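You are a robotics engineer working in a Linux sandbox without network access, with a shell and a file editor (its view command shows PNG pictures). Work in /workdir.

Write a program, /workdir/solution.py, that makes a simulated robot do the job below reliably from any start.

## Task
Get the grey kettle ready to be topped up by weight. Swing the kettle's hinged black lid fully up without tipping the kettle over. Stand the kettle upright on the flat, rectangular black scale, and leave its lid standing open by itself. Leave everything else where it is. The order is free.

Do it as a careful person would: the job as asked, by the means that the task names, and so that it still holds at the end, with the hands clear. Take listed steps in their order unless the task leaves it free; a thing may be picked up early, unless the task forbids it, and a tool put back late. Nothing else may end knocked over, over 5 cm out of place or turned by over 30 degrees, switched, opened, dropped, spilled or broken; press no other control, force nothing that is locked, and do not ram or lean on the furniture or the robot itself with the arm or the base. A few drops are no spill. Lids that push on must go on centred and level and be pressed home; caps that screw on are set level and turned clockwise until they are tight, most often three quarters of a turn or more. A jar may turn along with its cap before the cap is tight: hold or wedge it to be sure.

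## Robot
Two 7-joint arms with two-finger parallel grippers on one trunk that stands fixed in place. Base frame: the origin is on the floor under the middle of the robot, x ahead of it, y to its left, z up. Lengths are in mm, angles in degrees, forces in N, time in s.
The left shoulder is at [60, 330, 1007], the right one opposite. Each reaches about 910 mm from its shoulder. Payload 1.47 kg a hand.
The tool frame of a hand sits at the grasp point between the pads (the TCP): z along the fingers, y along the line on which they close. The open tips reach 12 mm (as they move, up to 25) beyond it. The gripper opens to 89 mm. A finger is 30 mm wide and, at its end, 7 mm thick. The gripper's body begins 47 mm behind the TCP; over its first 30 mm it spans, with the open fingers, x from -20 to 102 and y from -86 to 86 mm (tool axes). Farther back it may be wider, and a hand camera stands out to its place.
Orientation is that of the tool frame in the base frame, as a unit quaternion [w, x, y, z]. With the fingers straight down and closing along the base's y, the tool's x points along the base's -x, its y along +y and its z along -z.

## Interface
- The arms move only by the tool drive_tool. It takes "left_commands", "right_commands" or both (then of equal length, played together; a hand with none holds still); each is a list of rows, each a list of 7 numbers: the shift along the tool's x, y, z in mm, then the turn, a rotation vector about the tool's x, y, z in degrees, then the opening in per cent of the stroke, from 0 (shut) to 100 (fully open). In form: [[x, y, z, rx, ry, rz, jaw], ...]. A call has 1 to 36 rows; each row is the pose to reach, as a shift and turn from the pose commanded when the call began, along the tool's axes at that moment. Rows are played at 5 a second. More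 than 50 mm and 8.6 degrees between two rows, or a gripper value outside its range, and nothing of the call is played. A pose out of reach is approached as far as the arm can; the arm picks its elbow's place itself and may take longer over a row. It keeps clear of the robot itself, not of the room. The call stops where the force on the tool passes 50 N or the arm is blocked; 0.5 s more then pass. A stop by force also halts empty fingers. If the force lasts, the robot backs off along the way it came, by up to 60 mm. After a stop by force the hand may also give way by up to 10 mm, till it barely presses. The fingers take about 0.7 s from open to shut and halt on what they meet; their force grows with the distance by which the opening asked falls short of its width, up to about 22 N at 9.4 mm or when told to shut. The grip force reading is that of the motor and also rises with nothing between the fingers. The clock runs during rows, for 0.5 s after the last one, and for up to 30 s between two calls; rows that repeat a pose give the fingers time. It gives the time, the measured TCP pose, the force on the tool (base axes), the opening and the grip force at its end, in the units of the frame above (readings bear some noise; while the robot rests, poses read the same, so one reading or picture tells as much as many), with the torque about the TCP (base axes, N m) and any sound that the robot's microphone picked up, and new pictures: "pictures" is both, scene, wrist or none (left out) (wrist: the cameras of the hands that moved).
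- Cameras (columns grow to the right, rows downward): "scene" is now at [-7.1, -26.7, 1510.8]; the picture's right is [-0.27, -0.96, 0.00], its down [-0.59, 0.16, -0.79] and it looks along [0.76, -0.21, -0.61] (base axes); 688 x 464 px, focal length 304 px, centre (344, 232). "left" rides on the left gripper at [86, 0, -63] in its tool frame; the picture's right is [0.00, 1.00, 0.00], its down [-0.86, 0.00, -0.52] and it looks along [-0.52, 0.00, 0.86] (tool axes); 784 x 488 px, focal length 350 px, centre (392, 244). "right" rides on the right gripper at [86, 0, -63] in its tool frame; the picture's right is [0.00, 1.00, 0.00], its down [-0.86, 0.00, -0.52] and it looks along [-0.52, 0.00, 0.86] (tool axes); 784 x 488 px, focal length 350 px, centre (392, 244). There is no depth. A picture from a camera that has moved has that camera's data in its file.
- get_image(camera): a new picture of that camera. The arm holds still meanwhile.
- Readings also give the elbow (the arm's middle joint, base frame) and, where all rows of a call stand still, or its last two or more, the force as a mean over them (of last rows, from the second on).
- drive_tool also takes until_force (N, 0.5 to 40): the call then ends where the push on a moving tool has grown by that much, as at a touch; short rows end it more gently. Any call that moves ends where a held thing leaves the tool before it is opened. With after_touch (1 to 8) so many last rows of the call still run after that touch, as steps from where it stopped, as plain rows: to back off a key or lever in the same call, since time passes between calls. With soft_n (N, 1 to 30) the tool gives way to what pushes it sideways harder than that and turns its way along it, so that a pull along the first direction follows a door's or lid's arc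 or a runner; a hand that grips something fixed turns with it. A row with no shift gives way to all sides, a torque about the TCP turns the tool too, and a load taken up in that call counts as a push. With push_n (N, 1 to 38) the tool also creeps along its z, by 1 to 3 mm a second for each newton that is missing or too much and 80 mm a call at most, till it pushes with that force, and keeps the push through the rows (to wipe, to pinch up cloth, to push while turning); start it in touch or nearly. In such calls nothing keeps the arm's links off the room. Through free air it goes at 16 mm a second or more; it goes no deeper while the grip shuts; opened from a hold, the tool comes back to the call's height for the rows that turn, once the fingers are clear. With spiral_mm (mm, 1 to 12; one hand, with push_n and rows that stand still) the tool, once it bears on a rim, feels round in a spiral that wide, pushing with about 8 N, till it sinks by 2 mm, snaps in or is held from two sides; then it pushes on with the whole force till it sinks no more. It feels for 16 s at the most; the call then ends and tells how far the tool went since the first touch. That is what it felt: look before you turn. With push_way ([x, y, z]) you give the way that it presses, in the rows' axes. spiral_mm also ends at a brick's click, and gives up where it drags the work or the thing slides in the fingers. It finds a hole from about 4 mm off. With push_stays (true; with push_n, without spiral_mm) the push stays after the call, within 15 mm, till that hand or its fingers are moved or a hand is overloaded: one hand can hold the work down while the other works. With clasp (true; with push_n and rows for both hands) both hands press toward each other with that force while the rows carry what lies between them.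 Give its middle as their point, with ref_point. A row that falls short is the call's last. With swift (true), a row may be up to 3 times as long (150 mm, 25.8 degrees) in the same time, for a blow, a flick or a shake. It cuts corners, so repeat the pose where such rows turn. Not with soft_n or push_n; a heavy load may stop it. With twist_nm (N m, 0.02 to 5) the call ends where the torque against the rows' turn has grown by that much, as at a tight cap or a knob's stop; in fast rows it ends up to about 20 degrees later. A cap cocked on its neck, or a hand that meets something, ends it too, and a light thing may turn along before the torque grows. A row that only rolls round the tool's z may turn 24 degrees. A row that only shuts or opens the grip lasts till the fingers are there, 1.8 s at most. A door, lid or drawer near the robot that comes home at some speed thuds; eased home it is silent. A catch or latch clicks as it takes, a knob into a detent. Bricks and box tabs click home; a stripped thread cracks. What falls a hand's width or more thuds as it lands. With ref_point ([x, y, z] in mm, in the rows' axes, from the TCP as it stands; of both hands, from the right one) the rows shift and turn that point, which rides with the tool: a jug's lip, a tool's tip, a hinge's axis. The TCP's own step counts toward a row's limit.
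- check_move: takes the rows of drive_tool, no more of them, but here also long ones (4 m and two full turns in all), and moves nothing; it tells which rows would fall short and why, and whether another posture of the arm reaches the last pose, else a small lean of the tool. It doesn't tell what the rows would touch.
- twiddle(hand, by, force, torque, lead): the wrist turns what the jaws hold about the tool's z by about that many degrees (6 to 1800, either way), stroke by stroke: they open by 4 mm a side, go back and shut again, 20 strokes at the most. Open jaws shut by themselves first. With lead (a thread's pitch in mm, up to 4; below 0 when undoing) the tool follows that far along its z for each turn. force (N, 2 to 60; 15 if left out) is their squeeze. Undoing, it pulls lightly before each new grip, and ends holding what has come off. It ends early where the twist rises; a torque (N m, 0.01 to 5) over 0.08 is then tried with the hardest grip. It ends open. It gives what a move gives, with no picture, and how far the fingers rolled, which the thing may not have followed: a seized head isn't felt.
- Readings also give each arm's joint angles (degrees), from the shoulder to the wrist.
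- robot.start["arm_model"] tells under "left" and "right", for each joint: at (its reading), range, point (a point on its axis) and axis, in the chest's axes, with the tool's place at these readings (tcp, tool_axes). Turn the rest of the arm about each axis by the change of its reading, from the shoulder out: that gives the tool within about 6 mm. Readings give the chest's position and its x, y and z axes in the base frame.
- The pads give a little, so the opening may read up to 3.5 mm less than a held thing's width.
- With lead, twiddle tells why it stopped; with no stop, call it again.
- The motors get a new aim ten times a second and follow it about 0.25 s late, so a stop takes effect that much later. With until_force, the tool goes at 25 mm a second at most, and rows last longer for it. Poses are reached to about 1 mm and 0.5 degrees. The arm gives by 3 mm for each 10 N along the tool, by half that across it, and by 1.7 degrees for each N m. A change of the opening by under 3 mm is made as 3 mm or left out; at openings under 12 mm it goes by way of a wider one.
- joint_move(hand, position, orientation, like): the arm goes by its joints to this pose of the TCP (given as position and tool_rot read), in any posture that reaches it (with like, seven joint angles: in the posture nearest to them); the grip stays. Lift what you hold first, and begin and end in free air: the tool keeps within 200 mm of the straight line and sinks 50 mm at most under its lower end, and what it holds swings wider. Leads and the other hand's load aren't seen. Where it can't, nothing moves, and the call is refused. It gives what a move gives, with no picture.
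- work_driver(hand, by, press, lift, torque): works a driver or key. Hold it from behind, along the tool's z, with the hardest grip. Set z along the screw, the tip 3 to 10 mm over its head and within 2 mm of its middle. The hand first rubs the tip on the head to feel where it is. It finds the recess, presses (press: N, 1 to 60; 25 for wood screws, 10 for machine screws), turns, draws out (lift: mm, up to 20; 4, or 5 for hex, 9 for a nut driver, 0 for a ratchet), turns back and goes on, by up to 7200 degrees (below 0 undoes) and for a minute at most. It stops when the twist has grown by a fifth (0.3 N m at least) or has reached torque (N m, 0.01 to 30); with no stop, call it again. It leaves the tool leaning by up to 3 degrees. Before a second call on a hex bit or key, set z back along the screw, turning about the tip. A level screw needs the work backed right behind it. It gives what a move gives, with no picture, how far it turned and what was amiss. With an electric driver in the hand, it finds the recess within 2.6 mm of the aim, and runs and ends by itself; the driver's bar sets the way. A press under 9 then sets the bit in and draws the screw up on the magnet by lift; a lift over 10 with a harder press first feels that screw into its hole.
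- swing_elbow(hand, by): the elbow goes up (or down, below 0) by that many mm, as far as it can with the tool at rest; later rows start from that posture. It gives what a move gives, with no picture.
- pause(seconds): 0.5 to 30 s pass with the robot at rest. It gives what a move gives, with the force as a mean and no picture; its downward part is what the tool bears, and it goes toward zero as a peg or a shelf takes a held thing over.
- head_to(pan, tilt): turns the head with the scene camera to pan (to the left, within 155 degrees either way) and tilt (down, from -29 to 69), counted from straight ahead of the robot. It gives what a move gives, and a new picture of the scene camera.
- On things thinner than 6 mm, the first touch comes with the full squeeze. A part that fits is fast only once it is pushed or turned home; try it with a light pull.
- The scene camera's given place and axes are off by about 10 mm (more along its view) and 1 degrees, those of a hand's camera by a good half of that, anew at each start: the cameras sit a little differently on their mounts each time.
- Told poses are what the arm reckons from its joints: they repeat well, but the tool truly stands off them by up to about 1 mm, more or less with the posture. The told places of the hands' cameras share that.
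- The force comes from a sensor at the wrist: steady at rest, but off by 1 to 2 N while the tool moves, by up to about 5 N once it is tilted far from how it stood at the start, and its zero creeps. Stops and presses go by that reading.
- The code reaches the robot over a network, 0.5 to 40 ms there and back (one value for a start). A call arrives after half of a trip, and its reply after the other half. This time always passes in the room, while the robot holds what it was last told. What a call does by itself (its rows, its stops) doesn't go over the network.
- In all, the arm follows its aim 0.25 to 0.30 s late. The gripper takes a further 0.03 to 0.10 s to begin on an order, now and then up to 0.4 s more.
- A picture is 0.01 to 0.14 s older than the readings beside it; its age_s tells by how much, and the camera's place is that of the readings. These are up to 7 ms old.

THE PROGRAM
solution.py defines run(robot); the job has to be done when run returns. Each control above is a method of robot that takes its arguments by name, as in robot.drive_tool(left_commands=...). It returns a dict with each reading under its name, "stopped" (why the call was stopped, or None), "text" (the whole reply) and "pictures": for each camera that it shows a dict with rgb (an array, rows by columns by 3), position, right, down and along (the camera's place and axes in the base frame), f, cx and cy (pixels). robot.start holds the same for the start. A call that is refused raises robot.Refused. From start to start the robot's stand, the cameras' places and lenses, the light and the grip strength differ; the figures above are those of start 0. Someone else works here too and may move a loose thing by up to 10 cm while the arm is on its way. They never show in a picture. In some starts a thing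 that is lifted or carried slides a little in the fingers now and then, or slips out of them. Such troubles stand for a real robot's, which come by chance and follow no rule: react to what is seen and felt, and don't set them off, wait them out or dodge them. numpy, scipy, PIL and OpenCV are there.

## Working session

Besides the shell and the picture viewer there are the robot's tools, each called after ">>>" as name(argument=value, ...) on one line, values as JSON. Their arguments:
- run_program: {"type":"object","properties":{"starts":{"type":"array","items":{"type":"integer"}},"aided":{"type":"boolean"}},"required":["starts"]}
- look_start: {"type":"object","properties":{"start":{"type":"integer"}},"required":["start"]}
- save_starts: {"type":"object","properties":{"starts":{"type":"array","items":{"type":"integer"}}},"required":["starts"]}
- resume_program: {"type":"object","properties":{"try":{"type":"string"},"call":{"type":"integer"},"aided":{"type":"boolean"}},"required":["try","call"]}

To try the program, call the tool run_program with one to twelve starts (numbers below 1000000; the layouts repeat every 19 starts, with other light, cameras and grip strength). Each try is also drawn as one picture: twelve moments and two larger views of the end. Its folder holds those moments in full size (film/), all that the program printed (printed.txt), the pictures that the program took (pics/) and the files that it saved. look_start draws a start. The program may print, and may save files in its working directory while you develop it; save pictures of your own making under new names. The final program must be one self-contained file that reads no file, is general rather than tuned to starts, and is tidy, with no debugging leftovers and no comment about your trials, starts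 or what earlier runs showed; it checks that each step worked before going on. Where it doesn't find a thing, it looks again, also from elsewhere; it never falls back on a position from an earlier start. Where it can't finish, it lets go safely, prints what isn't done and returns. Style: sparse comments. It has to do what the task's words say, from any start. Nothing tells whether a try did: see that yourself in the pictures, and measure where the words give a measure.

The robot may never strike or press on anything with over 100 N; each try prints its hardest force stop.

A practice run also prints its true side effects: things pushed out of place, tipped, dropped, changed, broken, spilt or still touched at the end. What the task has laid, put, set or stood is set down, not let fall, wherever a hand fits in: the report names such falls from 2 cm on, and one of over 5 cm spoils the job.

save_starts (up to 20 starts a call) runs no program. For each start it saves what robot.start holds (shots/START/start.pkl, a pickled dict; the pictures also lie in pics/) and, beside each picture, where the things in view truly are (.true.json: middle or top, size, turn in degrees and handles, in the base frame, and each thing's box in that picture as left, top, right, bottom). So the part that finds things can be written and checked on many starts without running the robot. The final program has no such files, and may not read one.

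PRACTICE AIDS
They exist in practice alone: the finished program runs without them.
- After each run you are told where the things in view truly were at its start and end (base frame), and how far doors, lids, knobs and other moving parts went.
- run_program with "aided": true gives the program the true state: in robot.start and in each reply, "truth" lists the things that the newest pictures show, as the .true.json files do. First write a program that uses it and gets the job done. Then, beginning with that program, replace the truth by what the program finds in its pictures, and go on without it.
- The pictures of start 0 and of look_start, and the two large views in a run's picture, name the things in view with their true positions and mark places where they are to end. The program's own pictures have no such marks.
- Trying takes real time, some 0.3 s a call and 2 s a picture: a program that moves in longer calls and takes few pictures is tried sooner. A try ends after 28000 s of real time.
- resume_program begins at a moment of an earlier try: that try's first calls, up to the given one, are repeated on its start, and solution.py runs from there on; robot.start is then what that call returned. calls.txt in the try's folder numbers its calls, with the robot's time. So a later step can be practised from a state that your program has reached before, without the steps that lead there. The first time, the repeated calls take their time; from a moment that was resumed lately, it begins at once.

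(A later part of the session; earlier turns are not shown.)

>>> run_program(starts=[112,113,114,115,116,117,118,119,120,121,122,123], aided=false)

```text
start 112: the program ran to its end; ended at 134 s after 97 calls; force stops 0; side effects: none; picture: runs/028_start112/film.png
truly, at the start (base frame, mm): kettle lid middle [595.0, -115.0, 972.0], turned to -0.0 degrees (shut 0.0, open 82.0); kettle middle [594.0, -143.0, 871.0], turned -91.0 degrees; kitchen scale pan top [614.0, 108.0, 791.0], turned -91.0 degrees
truly, at the end (base frame, mm): kettle lid middle [616.0, 56.0, 1047.0], turned to 81.9 degrees (shut 0.0, open 82.0); kettle middle [616.0, 78.0, 889.0], turned -92.0 degrees; kettle switch middle [519.0, 56.0, 813.0], turned to 0.0 degrees (shut 0.0, open 14.0); kitchen scale tare button middle [510.0, 54.0, 792.0], slid to -0.0 (shut 0.0, open 2.0); mug middle [501.0, -451.0, 820.0], turned -126.0 degrees; kitchen scale middle [596.0, 108.0, 782.0], turned -91.0 degrees
truly, parts that move: kettle lid turns from 0 (shut) to 82 (open) degrees: -0 at the start, -0 to 82 on the way, 81.9 at the end; kitchen scale tare button slides from 0 (shut) to 2 (open) mm: -0 at the start, -0 to -0 on the way, -0 at the end; kettle switch turns from 0 (shut) to 14 (open) degrees: -0 at the start, -0 to -0 on the way, 0 at the end; top cutlery unit drawer slides from 0 (shut) to 437 (open) mm: 0 at the start, 0 to 0 on the way, 0 at the end
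Done: the kettle stands on the scale with its lid up.

start 113: the program ran to its end; ended at 131 s after 97 calls; force stops 0; side effects: none; picture: runs/028_start113/film.png
truly, at the start (base frame, mm): kettle lid middle [602.0, -94.0, 972.0], turned to -0.0 degrees (shut 0.0, open 82.0); kettle middle [600.0, -122.0, 871.0], turned -93.0 degrees; kitchen scale pan top [632.0, 129.0, 791.0], turned -93.0 degrees
truly, at the end (base frame, mm): kettle lid middle [631.0, 77.0, 1047.0], turned to 81.8 degrees (shut 0.0, open 82.0); kettle middle [632.0, 98.0, 889.0], turned -93.0 degrees; kettle switch middle [534.0, 80.0, 813.0], turned to 0.0 degrees (shut 0.0, open 14.0); kitchen scale tare button middle [525.0, 79.0, 792.0], slid to -0.0 (shut 0.0, open 2.0); mug middle [493.0, -425.0, 820.0], turned -128.0 degrees; kitchen scale middle [614.0, 130.0, 782.0], turned -93.0 degrees
truly, parts that move: kettle lid turns from 0 (shut) to 82 (open) degrees: -0 at the start, -0 to 82 on the way, 81.8 at the end; kitchen scale tare button slides from 0 (shut) to 2 (open) mm: -0 at the start, -0 to -0 on the way, -0 at the end; kettle switch turns from 0 (shut) to 14 (open) degrees: -0 at the start, -0 to -0 on the way, 0 at the end; top cutlery unit drawer slides from 0 (shut) to 437 (open) mm: 0 at the start, 0 to 0 on the way, 0 at the end
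Done: the kettle stands on the scale with its lid up.

start 114: the program ran to its end; ended at 169 s after 120 calls; force stops 0; side effects: none; picture: runs/028_start114/film.png
truly, at the start (base frame, mm): kettle lid middle [639.0, -139.0, 972.0], turned to -0.0 degrees (shut 0.0, open 82.0); kettle middle [636.0, -167.0, 871.0], turned -95.0 degrees; kitchen scale pan top [675.0, 82.0, 791.0], turned -95.0 degrees
truly, at the end (base frame, mm): kettle lid middle [689.0, 30.0, 1047.0], turned to 81.8 degrees (shut 0.0, open 82.0); kettle middle [683.0, 51.0, 889.0], turned -75.0 degrees; kettle switch middle [596.0, 3.0, 813.0], turned to 0.0 degrees (shut 0.0, open 14.0); kitchen scale tare button middle [567.0, 36.0, 792.0], slid to -0.0 (shut 0.0, open 2.0); mug middle [520.0, -467.0, 820.0], turned -130.0 degrees; kitchen scale middle [657.0, 83.0, 782.0], turned -95.0 degrees
truly, parts that move: kettle lid turns from 0 (shut) to 82 (open) degrees: -0 at the start, -0 to 82 on the way, 81.8 at the end; kitchen scale tare button slides from 0 (shut) to 2 (open) mm: -0 at the start, -0 to -0 on the way, -0 at the end; kettle switch turns from 0 (shut) to 14 (open) degrees: -0 at the start, -0 to -0 on the way, 0 at the end; top cutlery unit drawer slides from 0 (shut) to 437 (open) mm: 0 at the start, 0 to 0 on the way, 0 at the end
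Setback: the kettle is not as it was.
Done: the kettle stands on the scale with its lid up.

start 115: the program ran to its end; ended at 169 s after 121 calls; force stops 0; side effects: none; picture: runs/028_start115/film.png
truly, at the start (base frame, mm): kettle lid middle [576.0, -69.0, 972.0], turned to -0.0 degrees (shut 0.0, open 82.0); kettle middle [574.0, -97.0, 871.0], turned -94.0 degrees; kitchen scale pan top [609.0, 153.0, 791.0], turned -94.0 degrees; kitchen scale tare button middle [502.0, 105.0, 792.0], slid to -0.0 (shut 0.0, open 2.0)
truly, at the end (base frame, mm): kettle lid middle [605.0, 101.0, 1047.0], turned to 81.8 degrees (shut 0.0, open 82.0); kettle middle [607.0, 123.0, 889.0], turned -98.0 degrees; kettle switch middle [508.0, 113.0, 813.0], turned to 0.0 degrees (shut 0.0, open 14.0); kitchen scale tare button middle [502.0, 105.0, 792.0], slid to -0.0 (shut 0.0, open 2.0); mug middle [462.0, -398.0, 820.0], turned -129.0 degrees; kitchen scale middle [591.0, 154.0, 782.0], turned -94.0 degrees
truly, parts that move: kettle lid turns from 0 (shut) to 82 (open) degrees: -0 at the start, -0 to 82 on the way, 81.8 at the end; kitchen scale tare button slides from 0 (shut) to 2 (open) mm: -0 at the start, -0 to -0 on the way, -0 at the end; kettle switch turns from 0 (shut) to 14 (open) degrees: -0 at the start, -0 to -0 on the way, 0 at the end; top cutlery unit drawer slides from 0 (shut) to 437 (open) mm: 0 at the start, 0 to 0 on the way, 0 at the end
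Setback: the kettle is not as it was.
Done: the kettle stands on the scale with its lid up.

start 116: the program ran to its end; ended at 204 s after 144 calls; force stops 0; side effects: none; picture: runs/028_start116/film.png
truly, at the start (base frame, mm): kettle lid middle [603.0, -151.0, 972.0], turned to -0.0 degrees (shut 0.0, open 82.0); kettle middle [601.0, -179.0, 871.0], turned -93.0 degrees; kitchen scale pan top [634.0, 71.0, 791.0], turned -93.0 degrees; kitchen scale tare button middle [527.0, 22.0, 792.0], slid to -0.0 (shut 0.0, open 2.0)
truly, at the end (base frame, mm): kettle lid middle [616.0, 19.0, 1047.0], turned to 81.9 degrees (shut 0.0, open 82.0); kettle middle [623.0, 40.0, 889.0], turned -110.0 degrees; kettle switch middle [524.0, 50.0, 813.0], turned to 0.0 degrees (shut 0.0, open 14.0); kitchen scale tare button middle [527.0, 22.0, 792.0], slid to -0.0 (shut 0.0, open 2.0); mug middle [493.0, -482.0, 820.0], turned -128.0 degrees; mug middle [502.0, -653.0, 820.0], turned -153.0 degrees; kitchen scale middle [616.0, 72.0, 782.0], turned -93.0 degrees
truly, parts that move: kettle lid turns from 0 (shut) to 82 (open) degrees: -0 at the start, -0 to 82 on the way, 81.9 at the end; kitchen scale tare button slides from 0 (shut) to 2 (open) mm: -0 at the start, -0 to -0 on the way, -0 at the end; kettle switch turns from 0 (shut) to 14 (open) degrees: -0 at the start, -0 to -0 on the way, 0 at the end; top cutlery unit drawer slides from 0 (shut) to 437 (open) mm: 0 at the start, 0 to 0 on the way, 0 at the end; second cutlery unit drawer slides from 0 (shut) to 437 (open) mm: 0 at the start, 0 to 0 on the way, 0 at the end
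Setback: the kettle is not as it was.
Done: the kettle stands on the scale with its lid up.

start 117: the program ran to its end; ended at 167 s after 122 calls; force stops 0; side effects: none; picture: runs/028_start117/film.png
truly, at the start (base frame, mm): kettle lid middle [588.0, -126.0, 972.0], turned to -0.0 degrees (shut 0.0, open 82.0); kettle middle [585.0, -154.0, 871.0], turned -96.0 degrees; kitchen scale pan top [629.0, 94.0, 791.0], turned -96.0 degrees; kitchen scale tare button middle [520.0, 50.0, 792.0], slid to -0.0 (shut 0.0, open 2.0)
truly, at the end (base frame, mm): kettle lid middle [622.0, 42.0, 1047.0], turned to 81.8 degrees (shut 0.0, open 82.0); kettle middle [625.0, 63.0, 889.0], turned -100.0 degrees; tea box middle [793.0, -567.0, 1419.0], turned -89.0 degrees; kettle switch middle [526.0, 56.0, 813.0], turned to 0.0 degrees (shut 0.0, open 14.0); kitchen scale tare button middle [520.0, 50.0, 792.0], slid to -0.0 (shut 0.0, open 2.0); mug middle [463.0, -452.0, 820.0], turned -131.0 degrees; mug middle [465.0, -623.0, 820.0], turned -156.0 degrees; kitchen scale middle [611.0, 96.0, 782.0], turned -96.0 degrees
truly, parts that move: kettle lid turns from 0 (shut) to 82 (open) degrees: -0 at the start, -0 to 82 on the way, 81.8 at the end; kitchen scale tare button slides from 0 (shut) to 2 (open) mm: -0 at the start, -0 to -0 on the way, -0 at the end; kettle switch turns from 0 (shut) to 14 (open) degrees: -0 at the start, -0 to -0 on the way, 0 at the end; top cutlery unit drawer slides from 0 (shut) to 437 (open) mm: 0 at the start, 0 to 0 on the way, 0 at the end
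Setback: the kettle is not as it was.
Done: the kettle stands on the scale with its lid up.

start 118: the program ran to its end; ended at 135 s after 97 calls; force stops 0; side effects: none; picture: runs/028_start118/film.png
truly, at the start (base frame, mm): kettle lid middle [644.0, -88.0, 972.0], turned to -0.0 degrees (shut 0.0, open 82.0); kettle middle [644.0, -116.0, 871.0], turned -90.0 degrees; kitchen scale pan top [661.0, 135.0, 791.0], turned -90.0 degrees
truly, at the end (base frame, mm): kettle lid middle [662.0, 82.0, 1047.0], turned to 81.7 degrees (shut 0.0, open 82.0); kettle middle [662.0, 104.0, 889.0], turned -90.0 degrees; kettle switch middle [565.0, 80.0, 813.0], turned to 0.0 degrees (shut 0.0, open 14.0); kitchen scale tare button middle [557.0, 80.0, 792.0], slid to -0.0 (shut 0.0, open 2.0); mug middle [555.0, -425.0, 820.0], turned -125.0 degrees; kitchen scale middle [643.0, 135.0, 782.0], turned -90.0 degrees
truly, parts that move: kettle lid turns from 0 (shut) to 82 (open) degrees: -0 at the start, -0 to 82 on the way, 81.7 at the end; kitchen scale tare button slides from 0 (shut) to 2 (open) mm: -0 at the start, -0 to -0 on the way, -0 at the end; kettle switch turns from 0 (shut) to 14 (open) degrees: -0 at the start, -0 to -0 on the way, 0 at the end; top cutlery unit drawer slides from 0 (shut) to 437 (open) mm: 0 at the start, 0 to 0 on the way, 0 at the end
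Done: the kettle stands on the scale with its lid up.

start 119: the program ran to its end; ended at 131 s after 97 calls; force stops 0; side effects: none; picture: runs/028_start119/film.png
truly, at the start (base frame, mm): kettle lid middle [603.0, -96.0, 972.0], turned to -0.0 degrees (shut 0.0, open 82.0); kettle middle [600.0, -124.0, 871.0], turned -96.0 degrees; kitchen scale pan top [642.0, 124.0, 791.0], turned -96.0 degrees; kitchen scale tare button middle [533.0, 80.0, 792.0], slid to -0.0 (shut 0.0, open 2.0)
truly, at the end (base frame, mm): kettle lid middle [638.0, 70.0, 1047.0], turned to 81.8 degrees (shut 0.0, open 82.0); kettle middle [640.0, 92.0, 889.0], turned -96.0 degrees; kettle switch middle [541.0, 79.0, 813.0], turned to 0.0 degrees (shut 0.0, open 14.0); kitchen scale tare button middle [533.0, 80.0, 792.0], slid to -0.0 (shut 0.0, open 2.0); mug middle [480.0, -422.0, 820.0], turned -131.0 degrees; kitchen scale middle [624.0, 126.0, 782.0], turned -96.0 degrees
truly, parts that move: kettle lid turns from 0 (shut) to 82 (open) degrees: -0 at the start, -0 to 82 on the way, 81.8 at the end; kitchen scale tare button slides from 0 (shut) to 2 (open) mm: -0 at the start, -0 to -0 on the way, -0 at the end; kettle switch turns from 0 (shut) to 14 (open) degrees: -0 at the start, -0 to -0 on the way, 0 at the end; top cutlery unit drawer slides from 0 (shut) to 437 (open) mm: 0 at the start, 0 to 0 on the way, 0 at the end
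Done: the kettle stands on the scale with its lid up.

start 120: the program ran to its end; ended at 157 s after 117 calls; force stops 0; side effects: none; picture: runs/028_start120/film.png
truly, at the start (base frame, mm): kettle lid middle [609.0, -105.0, 972.0], turned to -0.0 degrees (shut 0.0, open 82.0); kettle middle [609.0, -133.0, 871.0], turned -90.0 degrees; kitchen scale pan top [626.0, 118.0, 791.0], turned -90.0 degrees; kitchen scale tare button middle [522.0, 63.0, 792.0], slid to -0.0 (shut 0.0, open 2.0)
truly, at the end (base frame, mm): kettle lid middle [624.0, 62.0, 1047.0], turned to 81.8 degrees (shut 0.0, open 82.0); kettle middle [623.0, 83.0, 889.0], turned -91.0 degrees; kettle switch middle [527.0, 60.0, 813.0], turned to 0.0 degrees (shut 0.0, open 14.0); kitchen scale tare button middle [522.0, 63.0, 792.0], slid to -0.0 (shut 0.0, open 2.0); mug middle [520.0, -442.0, 820.0], turned -125.0 degrees; kitchen scale middle [608.0, 118.0, 782.0], turned -90.0 degrees; mug middle [541.0, -612.0, 820.0], turned -150.0 degrees
truly, parts that move: kettle lid turns from 0 (shut) to 82 (open) degrees: -0 at the start, -0 to 82 on the way, 81.8 at the end; kitchen scale tare button slides from 0 (shut) to 2 (open) mm: -0 at the start, -0 to -0 on the way, -0 at the end; kettle switch turns from 0 (shut) to 14 (open) degrees: -0 at the start, -0 to -0 on the way, 0 at the end; top cutlery unit drawer slides from 0 (shut) to 437 (open) mm: 0 at the start, 0 to 0 on the way, 0 at the end
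Setback: the kettle is not as it was.
Done: the kettle stands on the scale with its lid up.

start 121: the program ran to its end; ended at 452 s after 340 calls; force stops 0; side effects: none; picture: runs/028_start121/film.png
truly, at the start (base frame, mm): kettle lid middle [610.0, -96.0, 972.0], turned to -0.0 degrees (shut 0.0, open 82.0); kettle middle [607.0, -124.0, 871.0], turned -94.0 degrees; kitchen scale pan top [644.0, 125.0, 791.0], turned -94.0 degrees; kettle switch middle [509.0, -141.0, 795.0], turned to -0.0 degrees (shut 0.0, open 14.0)
truly, at the end (base frame, mm): kettle lid middle [640.0, 71.0, 1047.0], turned to 81.8 degrees (shut 0.0, open 82.0); kettle middle [642.0, 93.0, 889.0], turned -98.0 degrees; kettle switch middle [543.0, 83.0, 813.0], turned to 0.0 degrees (shut 0.0, open 14.0); kitchen scale tare button middle [536.0, 78.0, 792.0], slid to -0.0 (shut 0.0, open 2.0); mug middle [494.0, -425.0, 820.0], turned -129.0 degrees; tea box middle [827.0, -531.0, 1419.0], turned -87.0 degrees; kitchen scale middle [626.0, 127.0, 782.0], turned -94.0 degrees
truly, parts that move: kettle lid turns from 0 (shut) to 82 (open) degrees: -0 at the start, -0 to 82 on the way, 81.8 at the end; kettle switch turns from 0 (shut) to 14 (open) degrees: -0 at the start, -0 to -0 on the way, 0 at the end; kitchen scale tare button slides from 0 (shut) to 2 (open) mm: -0 at the start, -0 to -0 on the way, -0 at the end; top cutlery unit drawer slides from 0 (shut) to 437 (open) mm: 0 at the start, 0 to 0 on the way, 0 at the end
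Setback: the kettle is not as it was.
Done: the kettle stands on the scale with its lid up.

start 122: the program ran to its end; ended at 161 s after 117 calls; force stops 0; side effects: none; picture: runs/028_start122/film.png
truly, at the start (base frame, mm): kettle lid middle [651.0, -71.0, 972.0], turned to -0.0 degrees (shut 0.0, open 82.0); kettle middle [652.0, -99.0, 871.0], turned -88.0 degrees; kitchen scale pan top [661.0, 153.0, 791.0], turned -88.0 degrees
truly, at the end (base frame, mm): kettle lid middle [665.0, 99.0, 1047.0], turned to 81.9 degrees (shut 0.0, open 82.0); kettle middle [664.0, 121.0, 889.0], turned -90.0 degrees; kettle switch middle [568.0, 96.0, 813.0], turned to 0.0 degrees (shut 0.0, open 14.0); kitchen scale tare button middle [559.0, 94.0, 792.0], slid to -0.0 (shut 0.0, open 2.0); mug middle [573.0, -411.0, 820.0], turned -123.0 degrees; kitchen scale middle [643.0, 152.0, 782.0], turned -88.0 degrees
truly, parts that move: kettle lid turns from 0 (shut) to 82 (open) degrees: -0 at the start, -0 to 82 on the way, 81.9 at the end; kitchen scale tare button slides from 0 (shut) to 2 (open) mm: -0 at the start, -0 to -0 on the way, -0 at the end; kettle switch turns from 0 (shut) to 14 (open) degrees: -0 at the start, -0 to -0 on the way, 0 at the end
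Setback: the kettle is not as it was.
Done: the kettle stands on the scale with its lid up.

start 123: the program ran to its end; ended at 142 s after 101 calls; force stops 0; side effects: none; picture: runs/028_start123/film.png
truly, at the start (base frame, mm): kettle lid middle [617.0, -14.0, 972.0], turned to -0.0 degrees (shut 0.0, open 82.0); kettle middle [618.0, -42.0, 871.0], turned -87.0 degrees; kitchen scale pan top [623.0, 210.0, 791.0], turned -87.0 degrees; kettle switch middle [522.0, -71.0, 795.0], turned to -0.0 degrees (shut 0.0, open 14.0)
truly, at the end (base frame, mm): kettle lid middle [623.0, 158.0, 1047.0], turned to 82.0 degrees (shut 0.0, open 82.0); kettle middle [623.0, 180.0, 889.0], turned -91.0 degrees; kettle switch middle [526.0, 157.0, 813.0], turned to 0.0 degrees (shut 0.0, open 14.0); kitchen scale tare button middle [522.0, 150.0, 792.0], slid to -0.0 (shut 0.0, open 2.0); mug middle [543.0, -354.0, 820.0], turned -122.0 degrees; kitchen scale middle [605.0, 209.0, 782.0], turned -87.0 degrees
truly, parts that move: kettle lid turns from 0 (shut) to 82 (open) degrees: -0 at the start, -0 to 82 on the way, 82 at the end; kettle switch turns from 0 (shut) to 14 (open) degrees: -0 at the start, -0 to -0 on the way, 0 at the end; kitchen scale tare button slides from 0 (shut) to 2 (open) mm: -0 at the start, -0 to -0 on the way, -0 at the end; top cutlery unit drawer slides from 0 (shut) to 437 (open) mm: 0 at the start, 0 to 0 on the way, 0 at the end
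Done: the kettle stands on the scale with its lid up.
```

View /workdir/runs/028_start121/film.png

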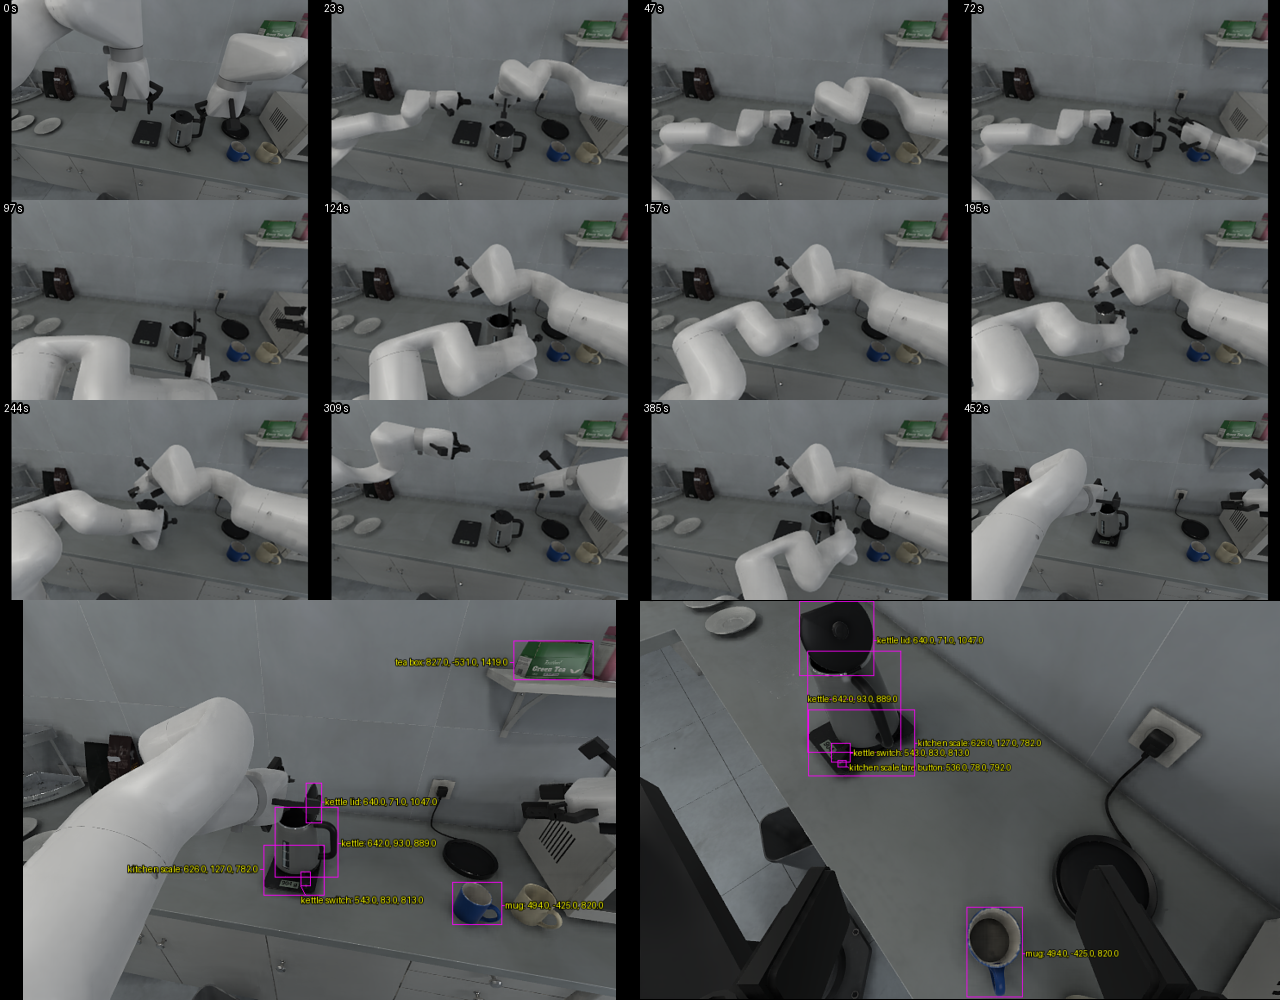

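```bash
cd /workdir/runs/028_start121 && ls . film && ls pics | wc -l && cut -c1-150 calls.txt | head -345; cat printed.txt
```

```text
.:
calls.txt
film
film.png
pics
printed.txt
solution.py

film:
00_0s.png
01_23s.png
02_47s.png
03_72s.png
04_97s.png
05_124s.png
06_157s.png
07_195s.png
08_244s.png
09_309s.png
10_385s.png
11_452s.png
198
1 0.1 s get_image
2 0.2 s get_image
3 6.0 s drive_tool
4 8.1 s joint_move
5 10.0 s drive_tool
6 11.4 s drive_tool
7 13.1 s joint_move
8 14.6 s drive_tool
9 14.7 s get_image
10 15.1 s check_move
11 15.1 s check_move
12 16.7 s drive_tool
13 16.7 s get_image
14 18.7 s drive_tool
15 18.8 s get_image
16 20.2 s drive_tool
17 21.3 s drive_tool
18 22.9 s drive_tool
19 24.6 s drive_tool
20 28.0 s joint_move
21 29.7 s drive_tool
22 29.7 s get_image
23 29.8 s get_image
24 33.8 s drive_tool
25 35.6 s joint_move
26 37.7 s drive_tool
27 38.7 s drive_tool
28 41.4 s joint_move
29 43.3 s drive_tool
30 43.3 s get_image
31 43.7 s check_move
32 43.8 s check_move
33 45.3 s drive_tool
34 45.4 s get_image
35 47.3 s drive_tool
36 47.4 s get_image
37 48.9 s drive_tool
38 49.0 s get_image
39 50.4 s pause
40 52.6 s drive_tool
41 54.1 s drive_tool
42 55.2 s pause
43 55.2 s get_image
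44 59.2 s drive_tool
45 59.2 s get_image
46 61.4 s drive_tool
47 66.9 s drive_tool
48 68.5 s drive_tool
49 69.6 s drive_tool
50 70.6 s drive_tool
51 71.9 s drive_tool
52 73.5 s drive_tool
53 75.6 s drive_tool
54 79.7 s joint_move
55 80.7 s drive_tool
56 80.7 s get_image
57 80.8 s get_image
58 84.2 s drive_tool
59 85.4 s joint_move
60 86.4 s drive_tool
61 88.3 s drive_tool
62 91.5 s joint_move
63 92.8 s drive_tool
64 92.9 s get_image
65 93.4 s check_move
66 95.0 s drive_tool
67 95.0 s get_image
68 96.8 s drive_tool
69 96.8 s get_image
70 101.3 s drive_tool
71 101.4 s get_image
72 103.0 s pause
73 106.2 s drive_tool
74 106.2 s get_image
75 109.2 s drive_tool
76 113.6 s drive_tool
77 115.7 s drive_tool
78 115.7 s get_image
79 115.8 s get_image
80 116.8 s pause
81 120.0 s drive_tool
82 120.0 s get_image
83 120.0 s get_image
84 121.1 s pause
85 123.8 s drive_tool
86 123.9 s get_image
87 123.9 s get_image
88 125.0 s pause
89 129.3 s drive_tool
90 129.4 s get_image
91 129.4 s get_image
92 130.5 s pause
93 132.8 s drive_tool
94 132.9 s get_image
95 132.9 s get_image
96 134.0 s pause
97 137.2 s drive_tool
98 137.3 s get_image
99 137.3 s get_image
100 138.4 s pause
101 142.7 s drive_tool
102 142.7 s get_image
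103 142.8 s get_image
104 143.8 s pause
105 147.2 s drive_tool
106 147.2 s get_image
107 147.2 s get_image
108 148.3 s pause
109 151.8 s drive_tool
110 151.9 s get_image
111 151.9 s get_image
112 153.0 s pause
113 156.9 s drive_tool
114 156.9 s get_image
115 157.0 s get_image
116 158.0 s pause
117 161.9 s drive_tool
118 161.9 s get_image
119 162.0 s get_image
120 163.0 s pause
121 165.3 s drive_tool
122 165.4 s get_image
123 165.4 s get_image
124 166.5 s pause
125 168.6 s pause
126 172.2 s drive_tool
127 173.3 s pause
128 174.2 s drive_tool
129 175.3 s pause
130 176.2 s drive_tool
131 177.2 s pause
132 178.2 s drive_tool
133 179.2 s pause
134 180.2 s drive_tool
135 181.2 s pause
136 182.1 s drive_tool
137 183.2 s pause
138 184.1 s drive_tool
139 185.2 s pause
140 186.1 s drive_tool
141 187.1 s pause
142 189.4 s drive_tool
143 190.5 s pause
144 192.6 s drive_tool
145 193.6 s pause
146 195.0 s drive_tool
147 196.0 s pause
148 197.3 s drive_tool
149 201.7 s drive_tool
150 203.2 s drive_tool
151 204.6 s drive_tool
152 206.1 s drive_tool
153 206.1 s get_image
154 206.3 s get_image
155 210.0 s drive_tool
156 211.5 s joint_move
157 212.5 s drive_tool
158 213.6 s drive_tool
159 215.0 s joint_move
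160 216.4 s drive_tool
161 216.4 s get_image
162 216.8 s check_move
163 218.3 s drive_tool
164 218.3 s get_image
165 220.2 s drive_tool
166 220.3 s get_image
167 224.7 s drive_tool
168 224.8 s get_image
169 226.3 s pause
170 229.4 s drive_tool
171 229.5 s get_image
172 231.6 s drive_tool
173 234.3 s drive_tool
174 235.7 s drive_tool
175 235.7 s get_image
176 235.8 s get_image
177 236.8 s pause
178 239.5 s drive_tool
179 239.6 s get_image
180 239.6 s get_image
181 240.7 s pause
182 243.2 s drive_tool
183 243.2 s get_image
184 243.2 s get_image
185 244.3 s pause
186 248.6 s drive_tool
187 248.7 s get_image
188 248.7 s get_image
189 249.8 s pause
190 253.6 s drive_tool
191 253.6 s get_image
192 253.7 s get_image
193 254.7 s pause
194 258.5 s drive_tool
195 258.6 s get_image
196 258.6 s get_image
197 259.7 s pause
198 263.6 s drive_tool
199 263.7 s get_image
200 263.7 s get_image
201 264.8 s pause
202 267.7 s drive_tool
203 267.8 s get_image
204 267.8 s get_image
205 268.9 s pause
206 271.1 s pause
207 275.9 s drive_tool
208 276.9 s pause
209 277.8 s drive_tool
210 278.9 s pause
211 279.8 s drive_tool
212 280.8 s pause
213 281.8 s drive_tool
214 282.8 s pause
215 283.8 s drive_tool
216 284.8 s pause
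217 286.6 s drive_tool
218 287.6 s pause
219 288.9 s drive_tool
220 290.0 s pause
221 291.3 s drive_tool
222 292.4 s pause
223 293.7 s drive_tool
224 296.4 s drive_tool
225 298.0 s drive_tool
226 299.5 s drive_tool
227 301.2 s drive_tool
228 301.2 s get_image
229 301.3 s get_image
230 305.6 s drive_tool
231 309.3 s joint_move
232 311.8 s drive_tool
233 313.2 s drive_tool
234 315.6 s joint_move
235 317.1 s drive_tool
236 317.1 s get_image
237 317.5 s check_move
238 317.5 s check_move
239 319.1 s drive_tool
240 319.1 s get_image
241 321.1 s drive_tool
242 321.1 s get_image
243 322.8 s drive_tool
244 322.9 s get_image
245 324.3 s pause
246 326.5 s drive_tool
247 328.1 s drive_tool
248 329.1 s pause
249 329.1 s get_image
250 332.9 s drive_tool
251 333.0 s get_image
252 334.9 s drive_tool
253 341.2 s drive_tool
254 342.5 s drive_tool
255 343.8 s drive_tool
256 344.8 s drive_tool
257 346.1 s drive_tool
258 347.6 s drive_tool
259 349.8 s drive_tool
260 351.9 s joint_move
261 353.6 s drive_tool
262 353.6 s get_image
263 353.6 s get_image
264 357.0 s drive_tool
265 357.8 s joint_move
266 358.7 s drive_tool
267 360.5 s drive_tool
268 363.6 s joint_move
269 364.9 s drive_tool
270 364.9 s get_image
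271 365.3 s check_move
272 366.8 s drive_tool
273 366.9 s get_image
274 368.7 s drive_tool
275 368.8 s get_image
276 373.2 s drive_tool
277 373.2 s get_image
278 374.8 s pause
279 377.9 s drive_tool
280 378.0 s get_image
281 380.7 s drive_tool
282 384.8 s drive_tool
283 386.9 s drive_tool
284 386.9 s get_image
285 386.9 s get_image
286 388.0 s pause
287 392.1 s drive_tool
288 392.1 s get_image
289 392.1 s get_image
290 393.2 s pause
291 397.1 s drive_tool
292 397.2 s get_image
293 397.2 s get_image
294 398.3 s pause
295 402.2 s drive_tool
296 402.3 s get_image
297 402.3 s get_image
298 403.4 s pause
299 407.3 s drive_tool
300 407.3 s get_image
301 407.4 s get_image
302 408.4 s pause
303 411.1 s drive_tool
304 411.2 s get_image
305 411.2 s get_image
306 412.3 s pause
307 414.4 s pause
308 417.1 s drive_tool
309 418.1 s pause
310 419.1 s drive_tool
311 420.1 s pause
312 421.1 s drive_tool
313 422.1 s pause
314 423.0 s drive_tool
315 424.1 s pause
316 425.0 s drive_tool
317 426.1 s pause
318 427.0 s drive_tool
319 428.0 s pause
320 429.0 s drive_tool
321 430.0 s pause
322 430.9 s drive_tool
323 432.0 s pause
324 432.9 s drive_tool
325 434.0 s pause
326 436.5 s drive_tool
327 437.5 s pause
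328 438.7 s drive_tool
329 439.7 s pause
330 440.9 s drive_tool
331 441.9 s pause
332 443.0 s drive_tool
333 447.2 s drive_tool
334 448.7 s drive_tool
335 450.1 s drive_tool
336 451.6 s drive_tool
337 451.6 s get_image
338 451.7 s get_image
Setback: the kettle is not as it was.
Done: the kettle stands on the scale with its lid up.
```

```bash
cd /workdir/runs/028_start121 && ls pics | grep png | tr '\n' ' '; python3 - <<'EOF'
from PIL import Image, ImageDraw
import glob,re
fs=sorted(glob.glob('pics/*right.png'))
print(len(fs))
EOF
```

```text
000_left.png 000_right.png 000_scene.png 001_left.png 002_right.png 011_right.png 016_right.png 018_right.png 028_left.png 029_right.png 038_right.png 042_right.png 045_right.png 047_right.png 053_right.png 056_right.png 070_left.png 071_right.png 080_left.png 083_left.png 086_left.png 088_left.png 092_left.png 098_left.png 099_right.png 102_left.png 103_right.png 107_left.png 108_right.png 111_left.png 112_right.png 116_left.png 117_right.png 120_left.png 121_right.png 125_left.png 126_right.png 130_left.png 131_right.png 134_left.png 135_right.png 139_left.png 140_right.png 143_left.png 144_right.png 148_left.png 149_right.png 183_left.png 184_right.png 191_left.png 195_left.png 197_left.png 199_left.png 202_left.png 207_left.png 208_right.png 211_left.png 212_right.png 215_left.png 216_right.png 220_left.png 221_right.png 224_left.png 225_right.png 229_left.png 230_right.png 233_left.png 234_right.png 237_left.png 238_right.png 264_left.png 265_right.png 274_right.png 278_right.png 280_right.png 282_right.png 288_right.png 290_right.png 302_left.png 303_right.png 311_left.png 314_left.png 316_left.png 318_left.png 321_left.png 326_left.png 327_right.png 330_left.png 331_right.png 334_left.png 335_right.png 338_left.png 339_right.png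 343_left.png 344_right.png 347_left.png 348_right.png 382_left.png 383_right.png 49
```

```bash
cd /workdir/runs/028_start121 && python3 - <<'EOF'
from PIL import Image, ImageDraw
ns=[99,103,108,112,117,121,126,131,135,140,144,149,184,208,238,265]
W,H=392,244
im=Image.new('RGB',(W*4,H*4))
for i,n in enumerate(ns):
    p=Image.open(f'pics/{n:03d}_right.png').convert('RGB').resize((W,H)).point(lambda v:min(255,int(v*1.6)))
    ImageDraw.Draw(p).text((4,4),str(n),fill='yellow')
    im.paste(p,(W*(i%4),H*(i//4)))
im.save('/workdir/dev/m121.png')
EOF
```

```text
(no output)
```

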